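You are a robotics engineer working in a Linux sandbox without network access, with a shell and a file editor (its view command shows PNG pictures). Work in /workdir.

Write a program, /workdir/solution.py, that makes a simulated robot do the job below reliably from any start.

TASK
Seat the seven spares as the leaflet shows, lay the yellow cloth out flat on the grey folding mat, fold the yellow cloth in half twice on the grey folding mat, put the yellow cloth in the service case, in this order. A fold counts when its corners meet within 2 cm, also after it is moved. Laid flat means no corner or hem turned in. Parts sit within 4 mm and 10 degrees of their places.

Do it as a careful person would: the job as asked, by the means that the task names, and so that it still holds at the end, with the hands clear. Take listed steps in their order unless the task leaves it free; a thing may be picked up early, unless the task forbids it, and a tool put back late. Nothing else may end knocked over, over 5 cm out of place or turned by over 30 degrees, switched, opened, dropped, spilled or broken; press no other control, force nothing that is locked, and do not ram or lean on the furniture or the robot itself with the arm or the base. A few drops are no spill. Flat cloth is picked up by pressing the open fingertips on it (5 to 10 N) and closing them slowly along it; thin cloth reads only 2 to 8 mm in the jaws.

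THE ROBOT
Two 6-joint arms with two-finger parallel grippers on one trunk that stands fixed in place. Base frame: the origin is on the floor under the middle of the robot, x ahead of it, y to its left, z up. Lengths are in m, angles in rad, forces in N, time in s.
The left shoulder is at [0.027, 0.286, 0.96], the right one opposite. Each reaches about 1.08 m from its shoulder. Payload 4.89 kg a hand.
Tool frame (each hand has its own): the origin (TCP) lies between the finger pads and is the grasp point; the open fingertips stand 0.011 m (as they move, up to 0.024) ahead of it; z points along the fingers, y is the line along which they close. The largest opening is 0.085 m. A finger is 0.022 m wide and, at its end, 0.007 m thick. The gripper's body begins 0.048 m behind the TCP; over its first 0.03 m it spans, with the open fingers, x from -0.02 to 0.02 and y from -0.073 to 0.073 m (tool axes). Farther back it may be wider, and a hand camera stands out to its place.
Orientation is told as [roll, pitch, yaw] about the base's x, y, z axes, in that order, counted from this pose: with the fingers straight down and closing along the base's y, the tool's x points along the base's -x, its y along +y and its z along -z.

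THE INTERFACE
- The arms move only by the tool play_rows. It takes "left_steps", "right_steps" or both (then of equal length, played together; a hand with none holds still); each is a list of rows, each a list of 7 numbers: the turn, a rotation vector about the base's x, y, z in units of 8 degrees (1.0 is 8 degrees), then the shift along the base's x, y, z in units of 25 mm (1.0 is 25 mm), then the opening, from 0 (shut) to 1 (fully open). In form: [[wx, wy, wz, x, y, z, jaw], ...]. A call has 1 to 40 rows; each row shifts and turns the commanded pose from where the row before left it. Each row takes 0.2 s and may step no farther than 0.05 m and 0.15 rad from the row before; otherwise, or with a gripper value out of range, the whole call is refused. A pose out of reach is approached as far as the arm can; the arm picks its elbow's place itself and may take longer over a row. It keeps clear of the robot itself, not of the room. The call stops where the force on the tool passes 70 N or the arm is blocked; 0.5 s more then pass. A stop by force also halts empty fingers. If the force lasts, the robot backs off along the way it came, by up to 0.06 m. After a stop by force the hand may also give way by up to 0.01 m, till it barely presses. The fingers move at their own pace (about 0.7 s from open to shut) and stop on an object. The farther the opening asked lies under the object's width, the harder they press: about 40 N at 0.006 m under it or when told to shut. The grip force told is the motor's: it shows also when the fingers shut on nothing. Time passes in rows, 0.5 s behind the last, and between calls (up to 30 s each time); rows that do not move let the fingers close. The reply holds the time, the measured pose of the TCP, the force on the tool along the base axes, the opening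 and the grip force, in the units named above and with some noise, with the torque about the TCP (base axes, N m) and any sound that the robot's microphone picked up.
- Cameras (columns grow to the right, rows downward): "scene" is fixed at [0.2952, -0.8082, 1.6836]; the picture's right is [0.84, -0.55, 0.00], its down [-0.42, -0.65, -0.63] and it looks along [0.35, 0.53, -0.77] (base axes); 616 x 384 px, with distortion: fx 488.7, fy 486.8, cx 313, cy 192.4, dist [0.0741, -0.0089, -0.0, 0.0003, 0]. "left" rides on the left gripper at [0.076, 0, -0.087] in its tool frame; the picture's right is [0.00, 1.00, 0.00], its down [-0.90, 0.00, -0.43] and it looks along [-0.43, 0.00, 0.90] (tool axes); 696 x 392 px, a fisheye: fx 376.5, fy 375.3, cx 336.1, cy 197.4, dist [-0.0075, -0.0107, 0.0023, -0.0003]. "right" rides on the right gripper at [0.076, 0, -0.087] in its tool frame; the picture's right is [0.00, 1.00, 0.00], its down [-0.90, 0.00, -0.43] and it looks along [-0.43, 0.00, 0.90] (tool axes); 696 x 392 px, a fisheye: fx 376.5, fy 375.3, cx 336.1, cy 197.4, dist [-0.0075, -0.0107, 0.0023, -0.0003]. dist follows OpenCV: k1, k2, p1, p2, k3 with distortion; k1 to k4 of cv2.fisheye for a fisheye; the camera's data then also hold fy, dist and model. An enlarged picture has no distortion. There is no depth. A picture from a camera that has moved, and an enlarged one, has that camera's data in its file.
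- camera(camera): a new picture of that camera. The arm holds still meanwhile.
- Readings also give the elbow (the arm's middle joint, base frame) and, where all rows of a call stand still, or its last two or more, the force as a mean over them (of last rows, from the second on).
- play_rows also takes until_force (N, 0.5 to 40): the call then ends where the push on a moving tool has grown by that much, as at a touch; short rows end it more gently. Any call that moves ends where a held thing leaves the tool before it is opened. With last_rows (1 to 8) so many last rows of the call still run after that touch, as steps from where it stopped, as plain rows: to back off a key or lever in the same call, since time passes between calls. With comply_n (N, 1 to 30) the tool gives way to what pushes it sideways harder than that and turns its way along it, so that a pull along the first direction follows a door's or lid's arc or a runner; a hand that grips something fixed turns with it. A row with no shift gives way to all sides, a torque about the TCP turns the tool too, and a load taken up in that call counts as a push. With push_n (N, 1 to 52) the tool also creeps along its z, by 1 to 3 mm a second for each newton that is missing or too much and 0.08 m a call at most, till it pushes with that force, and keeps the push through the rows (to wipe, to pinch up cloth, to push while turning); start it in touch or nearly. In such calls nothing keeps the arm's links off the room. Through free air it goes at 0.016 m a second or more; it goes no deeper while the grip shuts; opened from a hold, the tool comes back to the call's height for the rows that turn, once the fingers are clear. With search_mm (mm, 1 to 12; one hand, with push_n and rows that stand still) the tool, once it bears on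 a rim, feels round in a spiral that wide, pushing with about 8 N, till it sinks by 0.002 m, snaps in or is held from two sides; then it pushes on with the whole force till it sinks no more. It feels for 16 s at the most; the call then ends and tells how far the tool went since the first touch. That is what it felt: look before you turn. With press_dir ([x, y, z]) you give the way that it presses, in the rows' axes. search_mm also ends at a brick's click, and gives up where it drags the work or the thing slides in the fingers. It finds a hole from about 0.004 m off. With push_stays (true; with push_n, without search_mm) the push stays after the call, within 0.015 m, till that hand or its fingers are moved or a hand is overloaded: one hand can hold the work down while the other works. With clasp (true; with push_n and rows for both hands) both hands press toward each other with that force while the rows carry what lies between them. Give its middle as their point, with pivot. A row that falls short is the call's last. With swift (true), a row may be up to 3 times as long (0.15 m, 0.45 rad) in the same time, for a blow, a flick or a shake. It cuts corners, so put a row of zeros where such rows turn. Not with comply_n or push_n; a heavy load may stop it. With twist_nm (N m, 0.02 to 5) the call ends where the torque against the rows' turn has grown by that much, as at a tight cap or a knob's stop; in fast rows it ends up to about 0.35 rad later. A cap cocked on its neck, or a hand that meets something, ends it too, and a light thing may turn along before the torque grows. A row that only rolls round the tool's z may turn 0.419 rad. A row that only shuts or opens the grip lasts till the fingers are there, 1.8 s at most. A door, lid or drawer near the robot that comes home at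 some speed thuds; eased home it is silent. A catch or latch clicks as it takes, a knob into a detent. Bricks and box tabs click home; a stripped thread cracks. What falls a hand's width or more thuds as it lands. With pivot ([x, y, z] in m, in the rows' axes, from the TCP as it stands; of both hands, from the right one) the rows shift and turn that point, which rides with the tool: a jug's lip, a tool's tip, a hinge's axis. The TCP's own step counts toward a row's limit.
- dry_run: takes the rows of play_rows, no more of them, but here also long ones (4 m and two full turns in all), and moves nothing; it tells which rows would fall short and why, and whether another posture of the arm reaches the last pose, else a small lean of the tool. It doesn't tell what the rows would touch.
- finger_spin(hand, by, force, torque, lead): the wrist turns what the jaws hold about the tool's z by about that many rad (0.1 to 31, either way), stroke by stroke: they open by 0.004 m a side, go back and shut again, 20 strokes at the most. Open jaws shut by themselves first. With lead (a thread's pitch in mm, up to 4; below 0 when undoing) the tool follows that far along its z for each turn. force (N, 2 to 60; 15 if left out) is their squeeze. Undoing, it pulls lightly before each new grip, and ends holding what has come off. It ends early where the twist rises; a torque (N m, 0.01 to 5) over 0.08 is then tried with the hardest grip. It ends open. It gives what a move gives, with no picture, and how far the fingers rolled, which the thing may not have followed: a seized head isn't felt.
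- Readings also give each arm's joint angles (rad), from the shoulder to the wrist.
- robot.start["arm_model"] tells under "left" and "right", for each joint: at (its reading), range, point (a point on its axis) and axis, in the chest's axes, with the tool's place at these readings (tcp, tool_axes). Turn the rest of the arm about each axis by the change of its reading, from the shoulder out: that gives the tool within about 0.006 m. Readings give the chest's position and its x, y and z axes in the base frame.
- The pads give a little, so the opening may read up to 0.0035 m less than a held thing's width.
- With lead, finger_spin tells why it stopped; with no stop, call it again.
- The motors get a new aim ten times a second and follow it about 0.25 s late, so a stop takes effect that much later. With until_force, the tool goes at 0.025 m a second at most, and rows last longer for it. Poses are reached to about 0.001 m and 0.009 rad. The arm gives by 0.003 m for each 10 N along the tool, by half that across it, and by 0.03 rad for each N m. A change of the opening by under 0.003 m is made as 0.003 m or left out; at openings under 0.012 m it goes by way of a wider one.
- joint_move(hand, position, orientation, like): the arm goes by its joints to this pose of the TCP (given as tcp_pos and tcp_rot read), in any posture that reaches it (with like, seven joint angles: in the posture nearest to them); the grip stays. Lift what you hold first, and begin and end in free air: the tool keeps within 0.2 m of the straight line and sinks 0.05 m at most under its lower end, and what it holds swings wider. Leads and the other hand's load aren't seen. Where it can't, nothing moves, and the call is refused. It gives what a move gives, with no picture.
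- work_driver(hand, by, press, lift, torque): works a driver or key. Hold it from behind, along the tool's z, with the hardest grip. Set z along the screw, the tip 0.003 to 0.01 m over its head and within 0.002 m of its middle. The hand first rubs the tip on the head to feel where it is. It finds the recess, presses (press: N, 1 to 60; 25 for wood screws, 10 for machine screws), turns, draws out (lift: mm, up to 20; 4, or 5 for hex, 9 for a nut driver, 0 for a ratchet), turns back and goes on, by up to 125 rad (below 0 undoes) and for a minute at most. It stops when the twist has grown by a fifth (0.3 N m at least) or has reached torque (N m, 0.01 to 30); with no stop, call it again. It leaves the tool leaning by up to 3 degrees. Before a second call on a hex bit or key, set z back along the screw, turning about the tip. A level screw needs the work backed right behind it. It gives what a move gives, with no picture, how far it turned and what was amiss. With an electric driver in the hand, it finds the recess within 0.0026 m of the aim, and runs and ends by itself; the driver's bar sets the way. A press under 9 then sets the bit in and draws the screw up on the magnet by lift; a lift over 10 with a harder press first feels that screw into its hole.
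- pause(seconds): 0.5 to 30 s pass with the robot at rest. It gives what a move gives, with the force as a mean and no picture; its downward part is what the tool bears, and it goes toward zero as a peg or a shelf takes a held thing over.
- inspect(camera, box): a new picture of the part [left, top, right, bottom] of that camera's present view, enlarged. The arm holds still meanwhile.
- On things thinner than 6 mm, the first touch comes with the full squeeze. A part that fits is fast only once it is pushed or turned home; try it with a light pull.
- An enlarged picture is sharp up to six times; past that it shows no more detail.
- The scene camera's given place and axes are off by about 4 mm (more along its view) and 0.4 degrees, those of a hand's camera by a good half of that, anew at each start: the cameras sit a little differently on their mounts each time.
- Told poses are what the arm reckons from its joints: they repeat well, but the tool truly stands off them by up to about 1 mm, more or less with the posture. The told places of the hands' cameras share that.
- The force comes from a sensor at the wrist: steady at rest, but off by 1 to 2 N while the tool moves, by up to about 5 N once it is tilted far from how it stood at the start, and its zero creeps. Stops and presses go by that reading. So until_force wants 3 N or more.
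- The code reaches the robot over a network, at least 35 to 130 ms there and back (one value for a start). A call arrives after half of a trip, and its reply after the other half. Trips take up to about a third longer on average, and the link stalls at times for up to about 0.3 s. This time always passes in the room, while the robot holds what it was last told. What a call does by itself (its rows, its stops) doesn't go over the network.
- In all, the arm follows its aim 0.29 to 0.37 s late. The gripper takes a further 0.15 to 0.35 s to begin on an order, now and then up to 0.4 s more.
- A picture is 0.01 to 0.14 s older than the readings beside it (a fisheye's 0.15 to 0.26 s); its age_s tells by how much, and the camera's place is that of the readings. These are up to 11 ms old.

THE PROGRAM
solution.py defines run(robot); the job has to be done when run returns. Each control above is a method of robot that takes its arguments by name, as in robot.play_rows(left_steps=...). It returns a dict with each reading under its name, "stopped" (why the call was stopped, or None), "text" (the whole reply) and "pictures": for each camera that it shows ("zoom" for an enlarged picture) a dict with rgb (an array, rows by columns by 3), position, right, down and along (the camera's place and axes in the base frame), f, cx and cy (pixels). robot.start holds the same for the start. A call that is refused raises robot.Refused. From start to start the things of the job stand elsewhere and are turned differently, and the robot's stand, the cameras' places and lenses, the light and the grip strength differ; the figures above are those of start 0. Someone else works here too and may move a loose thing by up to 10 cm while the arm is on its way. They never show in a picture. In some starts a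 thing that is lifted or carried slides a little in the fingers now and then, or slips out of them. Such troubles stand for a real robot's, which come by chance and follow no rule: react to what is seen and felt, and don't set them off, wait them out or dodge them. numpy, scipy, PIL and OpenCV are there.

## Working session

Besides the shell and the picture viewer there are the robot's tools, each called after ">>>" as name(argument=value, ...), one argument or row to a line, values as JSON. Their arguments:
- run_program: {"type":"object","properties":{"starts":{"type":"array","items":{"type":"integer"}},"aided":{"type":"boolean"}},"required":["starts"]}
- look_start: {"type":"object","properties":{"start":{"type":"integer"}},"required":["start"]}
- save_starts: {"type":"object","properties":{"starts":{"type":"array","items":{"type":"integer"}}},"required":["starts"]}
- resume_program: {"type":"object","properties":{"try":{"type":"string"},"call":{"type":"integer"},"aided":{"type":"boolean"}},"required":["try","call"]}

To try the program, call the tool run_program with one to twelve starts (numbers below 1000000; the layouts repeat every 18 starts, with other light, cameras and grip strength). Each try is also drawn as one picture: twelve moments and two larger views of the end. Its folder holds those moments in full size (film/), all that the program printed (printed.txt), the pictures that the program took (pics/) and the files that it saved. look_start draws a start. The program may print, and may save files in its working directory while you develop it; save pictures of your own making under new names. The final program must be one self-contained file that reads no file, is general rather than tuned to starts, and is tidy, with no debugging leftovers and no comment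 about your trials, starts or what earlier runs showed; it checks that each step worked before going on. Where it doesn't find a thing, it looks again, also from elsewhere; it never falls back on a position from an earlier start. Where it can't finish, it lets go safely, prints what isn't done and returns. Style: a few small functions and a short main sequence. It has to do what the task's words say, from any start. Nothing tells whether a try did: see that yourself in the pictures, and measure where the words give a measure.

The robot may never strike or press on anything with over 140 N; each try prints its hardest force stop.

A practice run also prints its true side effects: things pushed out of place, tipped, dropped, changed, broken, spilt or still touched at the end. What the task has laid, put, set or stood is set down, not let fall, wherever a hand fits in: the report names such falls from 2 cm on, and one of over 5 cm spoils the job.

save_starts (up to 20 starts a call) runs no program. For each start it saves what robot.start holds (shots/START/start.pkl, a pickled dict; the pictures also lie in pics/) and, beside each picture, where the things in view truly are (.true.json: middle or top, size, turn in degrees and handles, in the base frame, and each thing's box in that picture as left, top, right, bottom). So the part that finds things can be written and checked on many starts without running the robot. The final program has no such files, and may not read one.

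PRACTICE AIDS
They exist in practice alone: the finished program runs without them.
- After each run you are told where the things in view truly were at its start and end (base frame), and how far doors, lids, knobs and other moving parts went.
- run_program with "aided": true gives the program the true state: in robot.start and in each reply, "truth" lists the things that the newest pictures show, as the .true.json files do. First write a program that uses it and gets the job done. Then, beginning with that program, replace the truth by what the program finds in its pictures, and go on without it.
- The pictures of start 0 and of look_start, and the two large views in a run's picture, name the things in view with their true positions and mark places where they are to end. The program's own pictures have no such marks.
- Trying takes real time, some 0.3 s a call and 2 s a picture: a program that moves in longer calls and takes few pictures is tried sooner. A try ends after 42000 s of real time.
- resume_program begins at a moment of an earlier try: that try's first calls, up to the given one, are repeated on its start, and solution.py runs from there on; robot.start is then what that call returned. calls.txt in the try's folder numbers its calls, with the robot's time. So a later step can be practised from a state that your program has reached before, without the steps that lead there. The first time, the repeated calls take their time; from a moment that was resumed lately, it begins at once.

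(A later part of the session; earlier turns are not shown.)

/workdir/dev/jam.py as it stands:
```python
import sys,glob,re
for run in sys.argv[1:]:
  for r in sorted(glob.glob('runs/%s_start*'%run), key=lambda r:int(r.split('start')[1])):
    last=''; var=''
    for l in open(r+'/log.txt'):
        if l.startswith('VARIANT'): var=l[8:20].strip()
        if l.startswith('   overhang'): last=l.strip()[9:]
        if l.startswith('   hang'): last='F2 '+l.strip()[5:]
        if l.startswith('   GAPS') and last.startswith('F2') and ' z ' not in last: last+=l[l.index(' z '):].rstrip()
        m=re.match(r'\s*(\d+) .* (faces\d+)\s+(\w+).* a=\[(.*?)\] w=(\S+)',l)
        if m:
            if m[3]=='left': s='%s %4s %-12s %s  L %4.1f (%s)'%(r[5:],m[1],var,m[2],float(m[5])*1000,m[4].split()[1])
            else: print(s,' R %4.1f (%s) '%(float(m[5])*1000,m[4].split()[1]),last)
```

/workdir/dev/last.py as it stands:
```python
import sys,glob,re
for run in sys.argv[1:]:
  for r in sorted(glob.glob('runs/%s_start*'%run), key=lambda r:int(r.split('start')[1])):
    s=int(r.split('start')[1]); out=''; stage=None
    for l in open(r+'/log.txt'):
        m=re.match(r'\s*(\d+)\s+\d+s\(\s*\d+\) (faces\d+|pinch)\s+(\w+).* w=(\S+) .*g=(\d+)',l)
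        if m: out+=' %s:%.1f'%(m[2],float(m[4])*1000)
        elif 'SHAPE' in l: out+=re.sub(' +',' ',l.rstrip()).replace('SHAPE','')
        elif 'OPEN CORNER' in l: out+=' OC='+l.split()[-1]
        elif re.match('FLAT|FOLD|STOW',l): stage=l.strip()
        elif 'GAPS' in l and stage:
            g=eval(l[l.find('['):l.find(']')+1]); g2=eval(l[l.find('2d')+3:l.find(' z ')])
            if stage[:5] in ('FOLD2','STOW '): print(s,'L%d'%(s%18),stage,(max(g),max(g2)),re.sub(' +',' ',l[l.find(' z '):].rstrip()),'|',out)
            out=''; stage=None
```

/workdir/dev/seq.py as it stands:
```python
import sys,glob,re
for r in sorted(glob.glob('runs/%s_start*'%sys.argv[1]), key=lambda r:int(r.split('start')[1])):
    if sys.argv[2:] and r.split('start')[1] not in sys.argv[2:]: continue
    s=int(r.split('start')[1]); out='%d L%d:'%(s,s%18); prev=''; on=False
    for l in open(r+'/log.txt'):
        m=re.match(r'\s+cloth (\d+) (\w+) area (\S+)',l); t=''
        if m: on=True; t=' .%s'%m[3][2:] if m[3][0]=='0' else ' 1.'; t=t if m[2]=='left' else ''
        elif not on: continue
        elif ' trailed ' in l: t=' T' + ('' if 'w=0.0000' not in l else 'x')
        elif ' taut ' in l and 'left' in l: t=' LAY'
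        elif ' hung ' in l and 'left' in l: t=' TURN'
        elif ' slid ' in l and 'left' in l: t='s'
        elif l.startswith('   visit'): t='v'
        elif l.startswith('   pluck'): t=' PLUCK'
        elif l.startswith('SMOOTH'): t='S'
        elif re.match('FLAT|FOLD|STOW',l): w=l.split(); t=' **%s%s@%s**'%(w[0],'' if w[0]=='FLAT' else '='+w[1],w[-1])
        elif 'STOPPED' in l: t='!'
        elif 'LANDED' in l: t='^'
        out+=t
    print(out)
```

>>> run_program(
  starts=[17,53,71,89,125,143,161,179,215,20,32,26],
  aided=true,
)

```text
start 17: the program ran to its end; ended at 688 s after 335 calls; force stops 0; side effects: none; picture: runs/152_start17/film.png
truly, at the start (base frame, m): oil bottle middle [0.477, -0.294, 0.782], turned -4.0 degrees; grease pot middle [0.381, -0.353, 0.762], turned -58.0 degrees; filter cartridge middle [0.485, -0.496, 0.764], turned 82.0 degrees; spare relay middle [0.562, -0.474, 0.762], turned 3.0 degrees; shock absorber middle [0.65, -0.379, 0.77], turned -166.0 degrees; suction cup middle [0.568, -0.39, 0.761], turned 111.0 degrees; suction cup middle [0.623, -0.282, 0.761], turned -71.0 degrees; yellow cloth middle [0.442, 0.478, 0.756], its own corners [[0.406, 0.552, 0.741], [0.406, 0.464, 0.743], [0.455, 0.348, 0.741], [0.505, 0.466, 0.747]], 23% lying open; grey folding mat top [0.488, 0.143, 0.742], turned -90.0 degrees; case top [0.411, -0.15, 0.744], turned -90.0 degrees; service case middle [0.47, -0.15, 0.752], turned -90.0 degrees; leaflet middle [0.81, -0.159, 0.873], turned -91.0 degrees
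truly, at the end (base frame, m): oil bottle middle [0.477, -0.294, 0.782], turned -4.0 degrees; grease pot middle [0.381, -0.353, 0.762], turned -58.0 degrees; filter cartridge middle [0.485, -0.496, 0.764], turned 82.0 degrees; spare relay middle [0.562, -0.474, 0.762], turned 3.0 degrees; shock absorber middle [0.65, -0.379, 0.77], turned -166.0 degrees; suction cup middle [0.568, -0.39, 0.761], turned 111.0 degrees; suction cup middle [0.623, -0.282, 0.761], turned -71.0 degrees; yellow cloth middle [0.511, 0.146, 0.744], its own corners [[0.646, 0.283, 0.748], [0.404, 0.254, 0.756], [0.376, 0.008, 0.743], [0.646, 0.017, 0.755]], 97% lying open; grey folding mat top [0.488, 0.143, 0.742], turned -90.0 degrees; case top [0.411, -0.15, 0.744], turned -90.0 degrees; service case middle [0.47, -0.15, 0.752], turned -90.0 degrees; leaflet middle [0.81, -0.159, 0.873], turned -91.0 degrees
not done: the cloth could not be laid flat

start 53: the program ran to its end; ended at 542 s after 289 calls; force stops 0; side effects: none; picture: runs/152_start53/film.png
truly, at the start (base frame, m): oil bottle middle [0.477, -0.294, 0.782], turned -4.0 degrees; grease pot middle [0.381, -0.353, 0.762], turned -58.0 degrees; filter cartridge middle [0.485, -0.496, 0.764], turned 82.0 degrees; spare relay middle [0.562, -0.474, 0.762], turned 3.0 degrees; shock absorber middle [0.65, -0.379, 0.77], turned -166.0 degrees; suction cup middle [0.568, -0.39, 0.761], turned 111.0 degrees; suction cup middle [0.623, -0.282, 0.761], turned -71.0 degrees; yellow cloth middle [0.442, 0.478, 0.756], its own corners [[0.406, 0.552, 0.741], [0.406, 0.464, 0.743], [0.455, 0.348, 0.741], [0.505, 0.466, 0.747]], 23% lying open; grey folding mat top [0.488, 0.143, 0.742], turned -90.0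 degrees; case top [0.411, -0.15, 0.744], turned -90.0 degrees; service case middle [0.47, -0.15, 0.752], turned -90.0 degrees; leaflet middle [0.81, -0.159, 0.873], turned -91.0 degrees
truly, at the end (base frame, m): oil bottle middle [0.477, -0.294, 0.782], turned -4.0 degrees; grease pot middle [0.381, -0.353, 0.762], turned -58.0 degrees; filter cartridge middle [0.485, -0.496, 0.764], turned 82.0 degrees; spare relay middle [0.562, -0.474, 0.762], turned 3.0 degrees; shock absorber middle [0.65, -0.379, 0.77], turned -166.0 degrees; suction cup middle [0.568, -0.39, 0.761], turned 111.0 degrees; suction cup middle [0.623, -0.282, 0.761], turned -71.0 degrees; yellow cloth middle [0.408, -0.151, 0.749], its own corners [[0.464, -0.217, 0.745], [0.473, -0.217, 0.752], [0.475, -0.215, 0.75], [0.464, -0.218, 0.747]], 26% lying open; grey folding mat top [0.488, 0.143, 0.742], turned -90.0 degrees; case top [0.411, -0.15, 0.744], turned -90.0 degrees; service case middle [0.47, -0.15, 0.752], turned -90.0 degrees; yellow plug middle [0.462, 0.814, 0.747], turned -90.0 degrees; leaflet middle [0.81, -0.159, 0.873], turned -91.0 degrees

start 71: the program ran to its end; ended at 655 s after 359 calls; force stops 0; side effects: none; picture: runs/152_start71/film.png
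truly, at the start (base frame, m): oil bottle middle [0.477, -0.294, 0.782], turned -4.0 degrees; grease pot middle [0.381, -0.353, 0.762], turned -58.0 degrees; filter cartridge middle [0.485, -0.496, 0.764], turned 82.0 degrees; spare relay middle [0.562, -0.474, 0.762], turned 3.0 degrees; shock absorber middle [0.65, -0.379, 0.77], turned -166.0 degrees; suction cup middle [0.568, -0.39, 0.761], turned 111.0 degrees; suction cup middle [0.623, -0.282, 0.761], turned -71.0 degrees; yellow cloth middle [0.442, 0.478, 0.756], its own corners [[0.406, 0.552, 0.741], [0.406, 0.464, 0.743], [0.455, 0.348, 0.741], [0.505, 0.466, 0.747]], 23% lying open; grey folding mat top [0.488, 0.143, 0.742], turned -90.0 degrees; case top [0.411, -0.15, 0.744], turned -90.0 degrees; service case middle [0.47, -0.15, 0.752], turned -90.0 degrees; leaflet middle [0.81, -0.159, 0.873], turned -91.0 degrees
truly, at the end (base frame, m): oil bottle middle [0.477, -0.294, 0.782], turned -4.0 degrees; grease pot middle [0.381, -0.353, 0.762], turned -58.0 degrees; filter cartridge middle [0.485, -0.496, 0.764], turned 82.0 degrees; spare relay middle [0.562, -0.474, 0.762], turned 3.0 degrees; shock absorber middle [0.65, -0.379, 0.77], turned -166.0 degrees; suction cup middle [0.568, -0.39, 0.761], turned 111.0 degrees; suction cup middle [0.623, -0.282, 0.761], turned -71.0 degrees; yellow cloth middle [0.51, 0.144, 0.744], its own corners [[0.645, 0.281, 0.75], [0.376, 0.275, 0.749], [0.376, 0.004, 0.743], [0.651, 0.012, 0.744]], 99% lying open; grey folding mat top [0.488, 0.143, 0.742], turned -90.0 degrees; case top [0.411, -0.15, 0.744], turned -90.0 degrees; service case middle [0.47, -0.15, 0.752], turned -90.0 degrees; leaflet middle [0.81, -0.159, 0.873], turned -91.0 degrees
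not done: the cloth could not be laid flat

start 89: the program ran to its end; ended at 606 s after 325 calls; force stops 0; side effects: none; picture: runs/152_start89/film.png
truly, at the start (base frame, m): oil bottle middle [0.477, -0.294, 0.782], turned -4.0 degrees; grease pot middle [0.381, -0.353, 0.762], turned -58.0 degrees; filter cartridge middle [0.485, -0.496, 0.764], turned 82.0 degrees; spare relay middle [0.562, -0.474, 0.762], turned 3.0 degrees; shock absorber middle [0.65, -0.379, 0.77], turned -166.0 degrees; suction cup middle [0.568, -0.39, 0.761], turned 111.0 degrees; suction cup middle [0.623, -0.282, 0.761], turned -71.0 degrees; yellow cloth middle [0.442, 0.478, 0.756], its own corners [[0.406, 0.552, 0.741], [0.406, 0.464, 0.743], [0.455, 0.348, 0.741], [0.505, 0.466, 0.747]], 23% lying open; grey folding mat top [0.488, 0.143, 0.742], turned -90.0 degrees; case top [0.411, -0.15, 0.744], turned -90.0 degrees; leaflet middle [0.81, -0.159, 0.873], turned -91.0 degrees; service case middle [0.47, -0.15, 0.752], turned -90.0 degrees
truly, at the end (base frame, m): oil bottle middle [0.477, -0.294, 0.782], turned -4.0 degrees; grease pot middle [0.381, -0.353, 0.762], turned -58.0 degrees; filter cartridge middle [0.485, -0.496, 0.764], turned 82.0 degrees; spare relay middle [0.562, -0.474, 0.762], turned 3.0 degrees; shock absorber middle [0.65, -0.379, 0.77], turned -166.0 degrees; suction cup middle [0.568, -0.39, 0.761], turned 111.0 degrees; suction cup middle [0.623, -0.282, 0.761], turned -71.0 degrees; yellow cloth middle [0.512, 0.137, 0.743], its own corners [[0.375, 0.001, 0.744], [0.641, 0.012, 0.75], [0.65, 0.274, 0.743], [0.378, 0.273, 0.751]], 98% lying open; grey folding mat top [0.488, 0.143, 0.742], turned -90.0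 degrees; case top [0.411, -0.15, 0.744], turned -90.0 degrees; service case middle [0.47, -0.15, 0.752], turned -90.0 degrees; leaflet middle [0.81, -0.159, 0.873], turned -91.0 degrees
not done: the cloth could not be laid flat

start 125: the program ran to its end; ended at 583 s after 455 calls; force stops 11, the hardest at 143 N; side effects: none; picture: runs/152_start125/film.png
truly, at the start (base frame, m): oil bottle middle [0.477, -0.294, 0.782], turned -4.0 degrees; grease pot middle [0.381, -0.353, 0.762], turned -58.0 degrees; filter cartridge middle [0.485, -0.496, 0.764], turned 82.0 degrees; spare relay middle [0.562, -0.474, 0.762], turned 3.0 degrees; shock absorber middle [0.65, -0.379, 0.77], turned -166.0 degrees; suction cup middle [0.568, -0.39, 0.761], turned 111.0 degrees; suction cup middle [0.623, -0.282, 0.761], turned -71.0 degrees; yellow cloth middle [0.442, 0.478, 0.756], its own corners [[0.406, 0.552, 0.741], [0.406, 0.464, 0.743], [0.455, 0.348, 0.741], [0.505, 0.466, 0.747]], 23% lying open; grey folding mat top [0.488, 0.143, 0.742], turned -90.0 degrees; case top [0.411, -0.15, 0.744], turned -90.0 degrees; leaflet middle [0.81, -0.159, 0.873], turned -91.0 degrees; service case middle [0.47, -0.15, 0.752], turned -90.0 degrees
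truly, at the end (base frame, m): oil bottle middle [0.477, -0.294, 0.782], turned -4.0 degrees; grease pot middle [0.381, -0.353, 0.762], turned -58.0 degrees; filter cartridge middle [0.485, -0.496, 0.764], turned 82.0 degrees; spare relay middle [0.562, -0.474, 0.762], turned 3.0 degrees; shock absorber middle [0.65, -0.379, 0.77], turned -166.0 degrees; suction cup middle [0.568, -0.39, 0.761], turned 111.0 degrees; suction cup middle [0.623, -0.282, 0.761], turned -71.0 degrees; yellow cloth middle [0.421, 0.281, 0.751], its own corners [[0.531, 0.282, 0.743], [0.38, 0.349, 0.752], [0.282, 0.181, 0.746], [0.391, 0.313, 0.744]], 41% lying open; grey folding mat top [0.488, 0.143, 0.742], turned -90.0 degrees; case top [0.411, -0.15, 0.744], turned -90.0 degrees; service case middle [0.47, -0.15, 0.752], turned -90.0 degrees
not done: the cloth could not be laid flat

start 143: the program ran to its end; ended at 632 s after 319 calls; force stops 0; side effects: none; picture: runs/152_start143/film.png
truly, at the start (base frame, m): oil bottle middle [0.477, -0.294, 0.782], turned -4.0 degrees; grease pot middle [0.381, -0.353, 0.762], turned -58.0 degrees; filter cartridge middle [0.485, -0.496, 0.764], turned 82.0 degrees; spare relay middle [0.562, -0.474, 0.762], turned 3.0 degrees; shock absorber middle [0.65, -0.379, 0.77], turned -166.0 degrees; suction cup middle [0.568, -0.39, 0.761], turned 111.0 degrees; suction cup middle [0.623, -0.282, 0.761], turned -71.0 degrees; yellow cloth middle [0.442, 0.478, 0.756], its own corners [[0.406, 0.552, 0.741], [0.406, 0.464, 0.743], [0.455, 0.348, 0.741], [0.505, 0.466, 0.747]], 23% lying open; grey folding mat top [0.488, 0.143, 0.742], turned -90.0 degrees; case top [0.411, -0.15, 0.744], turned -90.0 degrees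; service case middle [0.47, -0.15, 0.752], turned -90.0 degrees; leaflet middle [0.81, -0.159, 0.873], turned -91.0 degrees
truly, at the end (base frame, m): oil bottle middle [0.477, -0.294, 0.782], turned -4.0 degrees; grease pot middle [0.381, -0.353, 0.762], turned -58.0 degrees; filter cartridge middle [0.485, -0.496, 0.764], turned 82.0 degrees; spare relay middle [0.562, -0.474, 0.762], turned 3.0 degrees; shock absorber middle [0.65, -0.379, 0.77], turned -166.0 degrees; suction cup middle [0.568, -0.39, 0.761], turned 111.0 degrees; suction cup middle [0.623, -0.282, 0.761], turned -71.0 degrees; yellow cloth middle [0.501, 0.137, 0.744], its own corners [[0.371, -0.001, 0.746], [0.631, 0.017, 0.755], [0.638, 0.272, 0.75], [0.371, 0.263, 0.754]], 99% lying open; grey folding mat top [0.488, 0.143, 0.742], turned -90.0 degrees; case top [0.411, -0.15, 0.744], turned -90.0 degrees; service case middle [0.47, -0.15, 0.752], turned -90.0 degrees; leaflet middle [0.81, -0.159, 0.873], turned -91.0 degrees
not done: the cloth could not be laid flat

start 161: the program ran to its end; ended at 692 s after 360 calls; force stops 0; side effects: none; picture: runs/152_start161/film.png
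truly, at the start (base frame, m): oil bottle middle [0.477, -0.294, 0.782], turned -4.0 degrees; grease pot middle [0.381, -0.353, 0.762], turned -58.0 degrees; filter cartridge middle [0.485, -0.496, 0.764], turned 82.0 degrees; spare relay middle [0.562, -0.474, 0.762], turned 3.0 degrees; shock absorber middle [0.65, -0.379, 0.77], turned -166.0 degrees; suction cup middle [0.568, -0.39, 0.761], turned 111.0 degrees; suction cup middle [0.623, -0.282, 0.761], turned -71.0 degrees; yellow cloth middle [0.442, 0.478, 0.756], its own corners [[0.406, 0.552, 0.741], [0.406, 0.464, 0.743], [0.455, 0.348, 0.741], [0.505, 0.466, 0.747]], 23% lying open; grey folding mat top [0.488, 0.143, 0.742], turned -90.0 degrees; case top [0.411, -0.15, 0.744], turned -90.0 degrees; service case middle [0.47, -0.15, 0.752], turned -90.0 degrees; leaflet middle [0.81, -0.159, 0.873], turned -91.0 degrees
truly, at the end (base frame, m): oil bottle middle [0.477, -0.294, 0.782], turned -4.0 degrees; grease pot middle [0.381, -0.353, 0.762], turned -58.0 degrees; filter cartridge middle [0.485, -0.496, 0.764], turned 82.0 degrees; spare relay middle [0.562, -0.474, 0.762], turned 3.0 degrees; shock absorber middle [0.65, -0.379, 0.77], turned -166.0 degrees; suction cup middle [0.568, -0.39, 0.761], turned 111.0 degrees; suction cup middle [0.623, -0.282, 0.761], turned -71.0 degrees; yellow cloth middle [0.41, -0.152, 0.749], its own corners [[0.477, -0.217, 0.75], [0.471, -0.218, 0.75], [0.47, -0.216, 0.745], [0.469, -0.217, 0.746]], 26% lying open; grey folding mat top [0.488, 0.143, 0.742], turned -90.0 degrees; case top [0.411, -0.15, 0.744], turned -90.0 degrees; service case middle [0.47, -0.15, 0.752], turned -90.0 degrees; yellow plug middle [0.462, 0.814, 0.747], turned -90.0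 degrees; leaflet middle [0.81, -0.159, 0.873], turned -91.0 degrees

start 179: the program ran to its end; ended at 702 s after 353 calls; force stops 0; side effects: none; picture: runs/152_start179/film.png
truly, at the start (base frame, m): oil bottle middle [0.477, -0.294, 0.782], turned -4.0 degrees; grease pot middle [0.382, -0.353, 0.762], turned -58.0 degrees; filter cartridge middle [0.485, -0.496, 0.764], turned 82.0 degrees; spare relay middle [0.562, -0.474, 0.762], turned 3.0 degrees; shock absorber middle [0.65, -0.379, 0.77], turned -166.0 degrees; suction cup middle [0.568, -0.389, 0.761], turned 111.0 degrees; suction cup middle [0.623, -0.281, 0.761], turned -71.0 degrees; yellow cloth middle [0.442, 0.478, 0.756], its own corners [[0.406, 0.552, 0.741], [0.406, 0.464, 0.743], [0.455, 0.348, 0.741], [0.505, 0.466, 0.747]], 23% lying open; grey folding mat top [0.488, 0.143, 0.742], turned -90.0 degrees; case top [0.411, -0.15, 0.744], turned -90.0 degrees; leaflet middle [0.81, -0.159, 0.873], turned -91.0 degrees; service case middle [0.47, -0.15, 0.752], turned -90.0 degrees
truly, at the end (base frame, m): oil bottle middle [0.477, -0.294, 0.782], turned -4.0 degrees; grease pot middle [0.382, -0.353, 0.762], turned -58.0 degrees; filter cartridge middle [0.485, -0.496, 0.764], turned 82.0 degrees; spare relay middle [0.562, -0.474, 0.762], turned 3.0 degrees; shock absorber middle [0.65, -0.379, 0.77], turned -166.0 degrees; suction cup middle [0.568, -0.389, 0.761], turned 111.0 degrees; suction cup middle [0.623, -0.281, 0.761], turned -71.0 degrees; yellow cloth middle [0.408, -0.151, 0.749], its own corners [[0.461, -0.216, 0.745], [0.457, -0.22, 0.748], [0.476, -0.217, 0.745], [0.47, -0.218, 0.756]], 26% lying open; grey folding mat top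 [0.488, 0.143, 0.742], turned -90.0 degrees; case top [0.411, -0.15, 0.744], turned -90.0 degrees; service case middle [0.47, -0.15, 0.752], turned -90.0 degrees; yellow plug middle [0.462, 0.814, 0.747], turned -90.0 degrees; leaflet middle [0.81, -0.159, 0.873], turned -91.0 degrees

start 215: the program ran to its end; ended at 604 s after 326 calls; force stops 0; side effects: none; picture: runs/152_start215/film.png
truly, at the start (base frame, m): oil bottle middle [0.477, -0.294, 0.782], turned -4.0 degrees; grease pot middle [0.381, -0.353, 0.762], turned -58.0 degrees; filter cartridge middle [0.485, -0.496, 0.764], turned 82.0 degrees; spare relay middle [0.562, -0.474, 0.762], turned 3.0 degrees; shock absorber middle [0.65, -0.379, 0.77], turned -166.0 degrees; suction cup middle [0.568, -0.39, 0.761], turned 111.0 degrees; suction cup middle [0.623, -0.282, 0.761], turned -71.0 degrees; yellow cloth middle [0.442, 0.478, 0.756], its own corners [[0.406, 0.552, 0.741], [0.406, 0.464, 0.743], [0.455, 0.348, 0.741], [0.505, 0.466, 0.747]], 23% lying open; grey folding mat top [0.488, 0.143, 0.742], turned -90.0 degrees; case top [0.411, -0.15, 0.744], turned -90.0 degrees; leaflet middle [0.81, -0.159, 0.873], turned -91.0 degrees; service case middle [0.47, -0.15, 0.752], turned -90.0 degrees
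truly, at the end (base frame, m): oil bottle middle [0.477, -0.294, 0.782], turned -4.0 degrees; grease pot middle [0.381, -0.353, 0.762], turned -58.0 degrees; filter cartridge middle [0.485, -0.496, 0.764], turned 82.0 degrees; spare relay middle [0.562, -0.474, 0.762], turned 3.0 degrees; shock absorber middle [0.65, -0.379, 0.77], turned -166.0 degrees; suction cup middle [0.568, -0.39, 0.761], turned 111.0 degrees; suction cup middle [0.623, -0.282, 0.761], turned -71.0 degrees; yellow cloth middle [0.514, 0.159, 0.744], its own corners [[0.408, 0.31, 0.743], [0.362, 0.046, 0.745], [0.609, 0.029, 0.774], [0.599, 0.258, 0.745]], 87% lying open; grey folding mat top [0.488, 0.143, 0.742], turned -90.0 degrees; case top [0.411, -0.15, 0.744], turned -90.0 degrees; service case middle [0.47, -0.15, 0.752], turned -90.0 degrees; leaflet middle [0.81, -0.159, 0.873], turned -91.0 degrees
not done: the cloth could not be laid flat

start 20: the program ran to its end; ended at 446 s after 234 calls; force stops 0; side effects: none; picture: runs/152_start20/film.png
truly, at the start (base frame, m): oil bottle middle [0.721, -0.407, 0.782], turned 119.0 degrees; grease pot middle [0.813, -0.306, 0.762], turned 61.0 degrees; filter cartridge middle [0.666, -0.455, 0.764], turned -89.0 degrees; spare relay middle [0.461, -0.425, 0.762], turned 104.0 degrees; shock absorber middle [0.487, -0.337, 0.77], turned 34.0 degrees; suction cup middle [0.615, -0.368, 0.761], turned 58.0 degrees; suction cup middle [0.552, -0.362, 0.761], turned -19.0 degrees; yellow cloth middle [0.602, 0.428, 0.756], its own corners [[0.614, 0.514, 0.741], [0.58, 0.437, 0.741], [0.576, 0.295, 0.743], [0.517, 0.453, 0.744]], 29% lying open; grey folding mat top [0.638, 0.143, 0.742], turned -90.0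 degrees; case top [0.561, -0.15, 0.744], turned -90.0 degrees; service case middle [0.62, -0.15, 0.752], turned -90.0 degrees; leaflet middle [0.997, -0.173, 0.873], turned -91.0 degrees
truly, at the end (base frame, m): oil bottle middle [0.721, -0.407, 0.782], turned 119.0 degrees; grease pot middle [0.813, -0.306, 0.762], turned 61.0 degrees; filter cartridge middle [0.666, -0.455, 0.764], turned -89.0 degrees; spare relay middle [0.461, -0.425, 0.762], turned 104.0 degrees; shock absorber middle [0.487, -0.337, 0.77], turned 34.0 degrees; suction cup middle [0.615, -0.368, 0.761], turned 58.0 degrees; suction cup middle [0.552, -0.362, 0.761], turned -19.0 degrees; yellow cloth middle [0.561, -0.154, 0.75], its own corners [[0.618, -0.218, 0.749], [0.628, -0.217, 0.752], [0.627, -0.224, 0.756], [0.614, -0.218, 0.745]], 25% lying open; grey folding mat top [0.638, 0.143, 0.742], turned -90.0 degrees; case top [0.561, -0.15, 0.744], turned -90.0 degrees; service case middle [0.62, -0.15, 0.752], turned -90.0 degrees; yellow plug middle [0.612, 0.814, 0.747], turned -90.0 degrees

start 32: the program ran to its end; ended at 645 s after 309 calls; force stops 0; side effects: none; picture: runs/152_start32/film.png
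truly, at the start (base frame, m): oil bottle middle [0.74, -0.381, 0.782], turned -55.0 degrees; grease pot middle [0.772, -0.297, 0.762], turned 154.0 degrees; filter cartridge middle [0.901, -0.245, 0.764], turned 14.0 degrees; spare relay middle [0.696, -0.284, 0.762], turned 16.0 degrees; shock absorber middle [0.582, -0.279, 0.77], turned -59.0 degrees; suction cup middle [0.528, -0.294, 0.761], turned 20.0 degrees; suction cup middle [0.531, -0.45, 0.761], turned 20.0 degrees; yellow cloth middle [0.675, 0.438, 0.757], its own corners [[0.701, 0.497, 0.741], [0.661, 0.436, 0.742], [0.589, 0.335, 0.743], [0.711, 0.442, 0.769]], 20% lying open; grey folding mat top [0.688, 0.193, 0.742], turned -90.0 degrees; case top [0.611, -0.1, 0.744], turned -90.0 degrees; service case middle [0.67, -0.1, 0.752], turned -90.0 degrees
truly, at the end (base frame, m): oil bottle middle [0.74, -0.381, 0.782], turned -55.0 degrees; grease pot middle [0.772, -0.297, 0.762], turned 154.0 degrees; filter cartridge middle [0.901, -0.245, 0.764], turned 14.0 degrees; spare relay middle [0.696, -0.284, 0.762], turned 16.0 degrees; shock absorber middle [0.582, -0.279, 0.77], turned -59.0 degrees; suction cup middle [0.528, -0.294, 0.761], turned 20.0 degrees; suction cup middle [0.531, -0.45, 0.761], turned 20.0 degrees; yellow cloth middle [0.611, -0.108, 0.749], its own corners [[0.676, -0.177, 0.748], [0.67, -0.17, 0.752], [0.666, -0.175, 0.745], [0.667, -0.176, 0.748]], 26% lying open; grey folding mat top [0.688, 0.193, 0.742], turned -90.0 degrees; case top [0.611, -0.1, 0.744], turned -90.0 degrees; service case middle [0.67, -0.1, 0.752], turned -90.0 degrees; yellow plug middle [0.662, 0.864, 0.747], turned -90.0 degrees

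start 26: the program ran to its end; ended at 589 s after 285 calls; force stops 0; side effects: none; picture: runs/152_start26/film.png
truly, at the start (base frame, m): oil bottle middle [0.915, -0.437, 0.782], turned -35.0 degrees; grease pot middle [0.866, -0.615, 0.762], turned 156.0 degrees; filter cartridge middle [0.664, -0.47, 0.764], turned -76.0 degrees; spare relay middle [0.787, -0.508, 0.762], turned 1.0 degrees; shock absorber middle [0.716, -0.5, 0.77], turned 161.0 degrees; suction cup middle [0.672, -0.546, 0.761], turned 86.0 degrees; suction cup middle [0.764, -0.58, 0.761], turned 141.0 degrees; yellow cloth middle [0.816, 0.244, 0.756], its own corners [[0.833, 0.31, 0.741], [0.793, 0.242, 0.742], [0.776, 0.12, 0.749], [0.844, 0.247, 0.774]], 20% lying open; grey folding mat top [0.788, -0.007, 0.742], turned -90.0 degrees; case top [0.711, -0.3, 0.744], turned -90.0 degrees; service case middle [0.77, -0.3, 0.752], turned -90.0 degrees
truly, at the end (base frame, m): oil bottle middle [0.915, -0.437, 0.782], turned -35.0 degrees; grease pot middle [0.866, -0.615, 0.762], turned 156.0 degrees; filter cartridge middle [0.664, -0.47, 0.764], turned -76.0 degrees; spare relay middle [0.787, -0.508, 0.762], turned 1.0 degrees; shock absorber middle [0.716, -0.5, 0.77], turned 161.0 degrees; suction cup middle [0.672, -0.546, 0.761], turned 86.0 degrees; suction cup middle [0.764, -0.58, 0.761], turned 141.0 degrees; yellow cloth middle [0.776, 0.026, 0.744], its own corners [[0.914, -0.11, 0.746], [0.91, 0.15, 0.753], [0.643, 0.166, 0.743], [0.639, -0.109, 0.743]], 100% lying open; grey folding mat top [0.788, -0.007, 0.742], turned -90.0 degrees; case top [0.711, -0.3, 0.744], turned -90.0 degrees; service case middle [0.77, -0.3, 0.752], turned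 -90.0 degrees; leaflet middle [1.098, -0.283, 0.873], turned -93.0 degrees
not done: the cloth could not be laid flat
```

```bash
cd /workdir; python3 dev/seq.py 152; python3 dev/jam.py 152 | cut -c9-; python3 dev/last.py 152 | cut -c1-150; grep -h 'SHORT' runs/152_*/log.txt | grep -v 'held thing' | cut -c1-260 | head -8
```

```text
17 L17: .21 T .40 T! LAY .32 T LAY .62 LAY .85s .89 LAY .85 LAY .99vvv .98v .97v! .98Ss TURN .99v 1.vv! 1.Ss TURN
20 L2: .29 T LAY 1.ss TURN 1.v 1.vv 1.v 1.Ss TURN 1.S **FLAT@329** .52 **FOLD1=1@364** .26 **FOLD2=2@409** **STOW=3@445**
26 L8: .19 T LAY .50 T .44 T LAY .56 LAY .94ss TURN 1.v 1.v 1.Ss TURN 1.s TURN 1.v 1.v 1.Ss TURN
32 L14: .19!! .19 T LAY .32 T LAY .79 LAY .77s TURN 1.v 1.vv 1.Ss TURN 1.v 1.S **FLAT@521** .51 **FOLD1=1@562** .26 **FOLD2=2@608** **STOW=3@643**
53 L17: .19 T .50 T .38 T .37 T LAY .95s TURN 1.v 1.v 1.Ss TURN 1.S **FLAT@417** .51 **FOLD1=1@460** .26 **FOLD2=2@505** **STOW=3@540**
71 L17: .21 T .37 T LAY .35 T .45 T .39 T LAY .57 LAY .64 LAY .99s TURN 1.v 1.vv 1.v 1.Ss TURN 1.v 1.v 1.Ss TURN
89 L17: .22 T .41 T LAY .84 LAY .89s .72 LAY .85 T LAY .91s TURN 1.v 1.vv 1.v 1.Ss TURN 1.v 1.Ss TURN
125 L17: .21 T .41 T LAY .48 T .37!!!!! T!! .46 .46 .46 .46 .46 .46 T .44 .44 .44 .44!!! T .45 .45 .45 .45 .45 .45 .45 .45 T .37 .37 .37
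143 L17: .21 T .38 T LAY .68s .64 LAY .62 LAY .63 T LAY .72 LAY 1.s TURN .98vvv .98vv .99vv .99Ss TURN
161 L17: .21 T .38 T LAY .60 LAY .45 T LAY .57 .57^ .57 LAY .56s TURN 1.v 1.v 1.Ss TURN 1.v 1.v 1.S **FLAT@573** .52 **FOLD1=1@608** .26 **FOLD2=2@654** **STOW=3@691**
179 L17: .22 T LAY .48 T LAY .88 LAY .97vvvv .98vv .97vv .98Ss TURN 1.v 1.Ss TURN 1.v 1.vv 1.v 1.S **FLAT@580** .52 **FOLD1=1@622** .26 **FOLD2=2@666** **STOW=3@700**
215 L17: .22 T .33 T .36 T .49 T .33 T LAY .81 LAY .78 LAY .88 .88 LAY .87 .87 LAY .89 T LAY .73 LAY
t17  276 v=0          faces28  L  2.4 (-20.)  R  2.0 (26.)  [22, 12] [[-4, 14], [13, -11]]
t17  331 v=0          faces28  L  2.0 (-23.)  R  2.0 (23.)  [8, 16] [[11, -10], [17, -3]]
t20  112 hang=0.015,  faces44  L  1.5 (-15.)  R  1.5 (15.)  [17, 15] [[14, -8], [17, 0]]
t20  170 hang=0.015,  faces44  L  1.5 (-15.)  R  1.5 (15.)  [8, 12] [[14, -1], [4, 1]]
t20  204 hang=0.015,  faces40  L  2.2 (20.)  R  2.2 (20.)  F2 [19. 17.] z [ 3. -3. -6.  2.] 0.51
t26  176 hang=0.015,  faces60  L  1.7 (0.)  R  1.7 (0.)  [12, 14] [[12, 0], [11, -9]]
t26  219 hang=0.015,  faces60  L  1.7 (1.)  R  1.7 (1.)  [16, 12] [[11, -2], [11, -1]]
t26  240 hang=0.015,  faces60  L  2.0 (-3.)  R  2.0 (4.)  [14, 17] [[11, -11], [16, -7]]
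t26  281 hang=0.015,  faces60  L  1.7 (-0.)  R  2.0 (0.)  [22, 16] [[16, -8], [15, 44]]
t32  192 hang=0.015,  faces48  L  1.9 (-15.)  R  1.5 (15.)  [19, 15] [[16, -7], [11, -5]]
t32  240 hang=0.015,  faces48  L  1.5 (-15.)  R  1.5 (15.)  [10, 12] [[6, 9], [13, 0]]
t32  279 hang=0.015,  faces48  L  2.5 (15.)  R  2.5 (25.)  F2 [20. 17.] z [-3. -4.  1.  3.] 0.51
t53  168 hang=0.015,  faces28  L  1.6 (-23.)  R  1.6 (23.)  [12, 9] [[10, 7], [11, -5]]
t53  221 hang=0.015,  faces28  L  1.6 (-23.)  R  1.6 (23.)  [12, 12] [[13, -1], [13, 3]]
t53  259 hang=0.015,  faces28  L  2.4 (4.)  R  2.4 (24.)  F2 [15. 16.] z [  0. -10.  -7.   2.] 0.5
t71  242 v=0          faces28  L  2.0 (-22.)  R  9.5 (24.)  [18, 12] [[17, -5], [10, -6]]
t71  304 v=0          faces28  L  1.5 (-23.)  R  1.5 (23.)  [17, 13] [[15, 0], [11, -11]]
t71  355 v=0          faces28  L  1.5 (-23.)  R  1.5 (23.)  [16, 14] [[13, -2], [14, -6]]
t89  216 v=0          faces28  L  1.5 (-20.)  R  2.1 (25.)  [14, 16] [[11, -6], [9, 11]]
t89  280 v=0          faces28  L  2.1 (-23.)  R  2.1 (23.)  [17, 17] [[16, 9], [17, 5]]
t89  321 v=0          faces28  L  1.5 (-21.)  R  1.5 (25.)  [14, 15] [[8, -7], [14, 3]]
t143  237 v=0          faces28  L  2.0 (-21.)  R 10.4 (26.)  [16, 10] [[12, -7], [7, 18]]
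t143  315 v=0          faces28  L  2.0 (-20.)  R  2.0 (26.)  [14, 12] [[-4, 0], [15, 0]]
t161  223 v=0          faces28  L  1.6 (-22.)  R  1.6 (23.)  [14, 12] [[14, -11], [10, -10], [-37, 18]]
t161  276 v=0          faces28  L  1.6 (-23.)  R  1.6 (23.)  [10, 13] [[8, -2], [16, 0]]
t161  330 v=0          faces28  L  2.6 (4.)  R  2.6 (24.)  F2 [18. 18.] z [-6. -5.  0.  1.] 0.5
t179  214 v=0          faces28  L  2.1 (-19.)  R  1.8 (27.)  [18, 12] [[8, 12], [10, 4]]
t179  253 v=0          faces28  L  1.8 (-23.)  R  2.1 (23.)  [18, 9] [[16, 4], [11, -9]]
t179  323 v=0          faces28  L  2.4 (4.)  R  2.4 (23.)  F2 [17. 18.] z [ 0.  7. 11. -4.] 0.51
20 L2 FOLD2 2 214 409 (12, 11)  z [2. 4. 6. 1.] 0.25 |  faces40:2.2 faces40:2.2 OC=7  [-2.9 -0.3 -2. 0.2] fill 0.987 tips [0.8 0.4 0.4 0.5] seams 0 0
20 L2 STOW 3 233 445 (18, 14)  z [ 6. 9. 13. 2.] 0.25 |  pinch:7.8 OC=10  [-2.8 0. -2.4 -2.8] fill 0.978 tips [0.5 0.4 0.7 0.6] seams 0 0
32 L14 FOLD2 2 289 608 (11, 11)  z [4. 5. 1. 2.] 0.26 |  faces48:2.5 faces48:2.5 OC=1  [ 1.8 -1. -0. -1.1] fill 1.000 tips [0.8 0.5 0.5 0.5] seams 0 0
32 L14 STOW 3 308 643 (11, 10)  z [5. 9. 2. 5.] 0.26 |  pinch:6.5 OC=5  [-0.2 -7.2 0.3 -3.1] fill 0.968 tips [0.6 0.6 0.4 0.6] seams 0 0
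53 L17 FOLD2 2 269 505 (13, 13)  z [0. 9. 7. 2.] 0.26 |  faces28:2.4 faces28:2.4 OC=8  [-0.6 -0.9 -0.6 -1. ] fill 0.989 tips [0.8 0.6 0.4 0.6] seams 0
53 L17 STOW 3 288 540 (12, 11)  z [2. 9. 7. 4.] 0.26 |  pinch:8.1 OC=9  [-2.6 -1.5 0.3 -0.5] fill 0.987 tips [0.5 0.6 0.4 0.6] seams 0 0
161 L17 FOLD2 2 340 654 (14, 13)  z [5. 4. 0. 2.] 0.26 |  faces28:2.6 faces28:2.6 OC=4  [ 0.3 4.2 -2.3 -1.3] fill 1.004 tips [0.9 0.4 2.2 0.5] seams 0
161 L17 STOW 3 359 691 (9, 8)  z [7. 7. 2. 3.] 0.26 |  pinch:7.7 OC=6  [-3.6 -2.1 -0.5 -4.6] fill 0.965 tips [0.7 0.7 0.5 0.5] seams 0 0
179 L17 FOLD2 2 333 666 (24, 24)  z [0. 4. 0. 9.] 0.27 |  faces28:2.4 faces28:2.4 OC=8  [ 5.5 2.5 -3.9 -2. ] fill 1.005 tips [0.8 3.3 0.7 0.7] seams 0
179 L17 STOW 3 352 700 (19, 19)  z [ 2. 5. 2. 13.] 0.26 |  pinch:7.7 OC=3  [ 2.2 -3.2 -2.3 -5.3] fill 0.973 tips [0.7 2.4 0.6 0.7] seams 0 0
  SHORT 121 right [0.3489 0.3403 1.14   0.     1.776  4.6739 0.085 ] [0.354  0.3201 1.1395] [-0.1889  1.4357  3.8949] ['right hand out of reach, approached as far as the arm can: row 3 (row 3: the arm would meet the other arm; short by 0.021 m and 0.017 rad)',
  SHORT 139 left [  0.3379   0.2993   0.7919 -80.7387  -0.1721   2.9794   0.    ] [0.338  0.2999 0.7713] [-80.6783  -0.1147   2.9221] ["left joints allow a turn about the tool's z of: [1.571, -4.363]", 'stops so far: 3, the hardest at 137 N', 'stopped in row 1
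  SHORT 140 left [ 0.457  -0.0267  1.17    0.      0.     -0.      0.    ] [0.3378 0.2997 0.7705] [-80.7357  -0.1147   2.9794] ["left joints allow a turn about the tool's z of: [1.571, -4.363]", 'stops so far: 4, the hardest at 137 N', 'stopped in row 1 (left 
  SHORT 141 left [0.457  0.4233 0.775  0.     0.     0.     0.    ] [0.3377 0.2997 0.7703] [-80.7356  -0.1147   2.9221] ["left joints allow a turn about the tool's z of: [1.571, -4.363]", 'stops so far: 5, the hardest at 137 N', 'stopped in row 1 (left hand): 
  SHORT 142 right [0.2585 0.0997 1.14   0.     0.     0.     0.085 ] [ 0.4204 -0.2369  1.0011] [ 0.0001 -0.0573 -0.1146] ["right joints allow a turn about the tool's z of: [2.793, -3.142]", 'stops so far: 6, the hardest at 137 N', 'stopped in row 1 (left hand)
  SHORT 145 right [0.3677 0.311  1.14   0.     0.776  1.8433 0.085 ] [ 0.4206 -0.2366  1.0012] [ 0.0001 -0.0573 -0.1146] ["right joints allow a turn about the tool's z of: [2.793, -3.142]", 'stops so far: 8, the hardest at 137 N', 'stopped in row 1 (left hand)
  SHORT 152 right [ 0.42   -0.2367  1.      0.      0.      0.      0.085 ] [0.3693 0.3526 1.1394] [-0.0481  3.6562  9.149 ] ['right hand out of reach, approached as far as the arm can: row 2 (row 2: the arm would meet the other arm; short by 0.039 m and 0.017
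  SHORT 153 left [0.4198 0.1433 1.14   0.     0.     0.     0.085 ] [0.3365 0.2996 0.827 ] [-80.6778  -0.1147   2.6929] ['left hand out of reach, approached as far as the arm can: row 1 (row 1: the arm would meet the other arm; short by 0.036 m and 0.0 rad)', 
```

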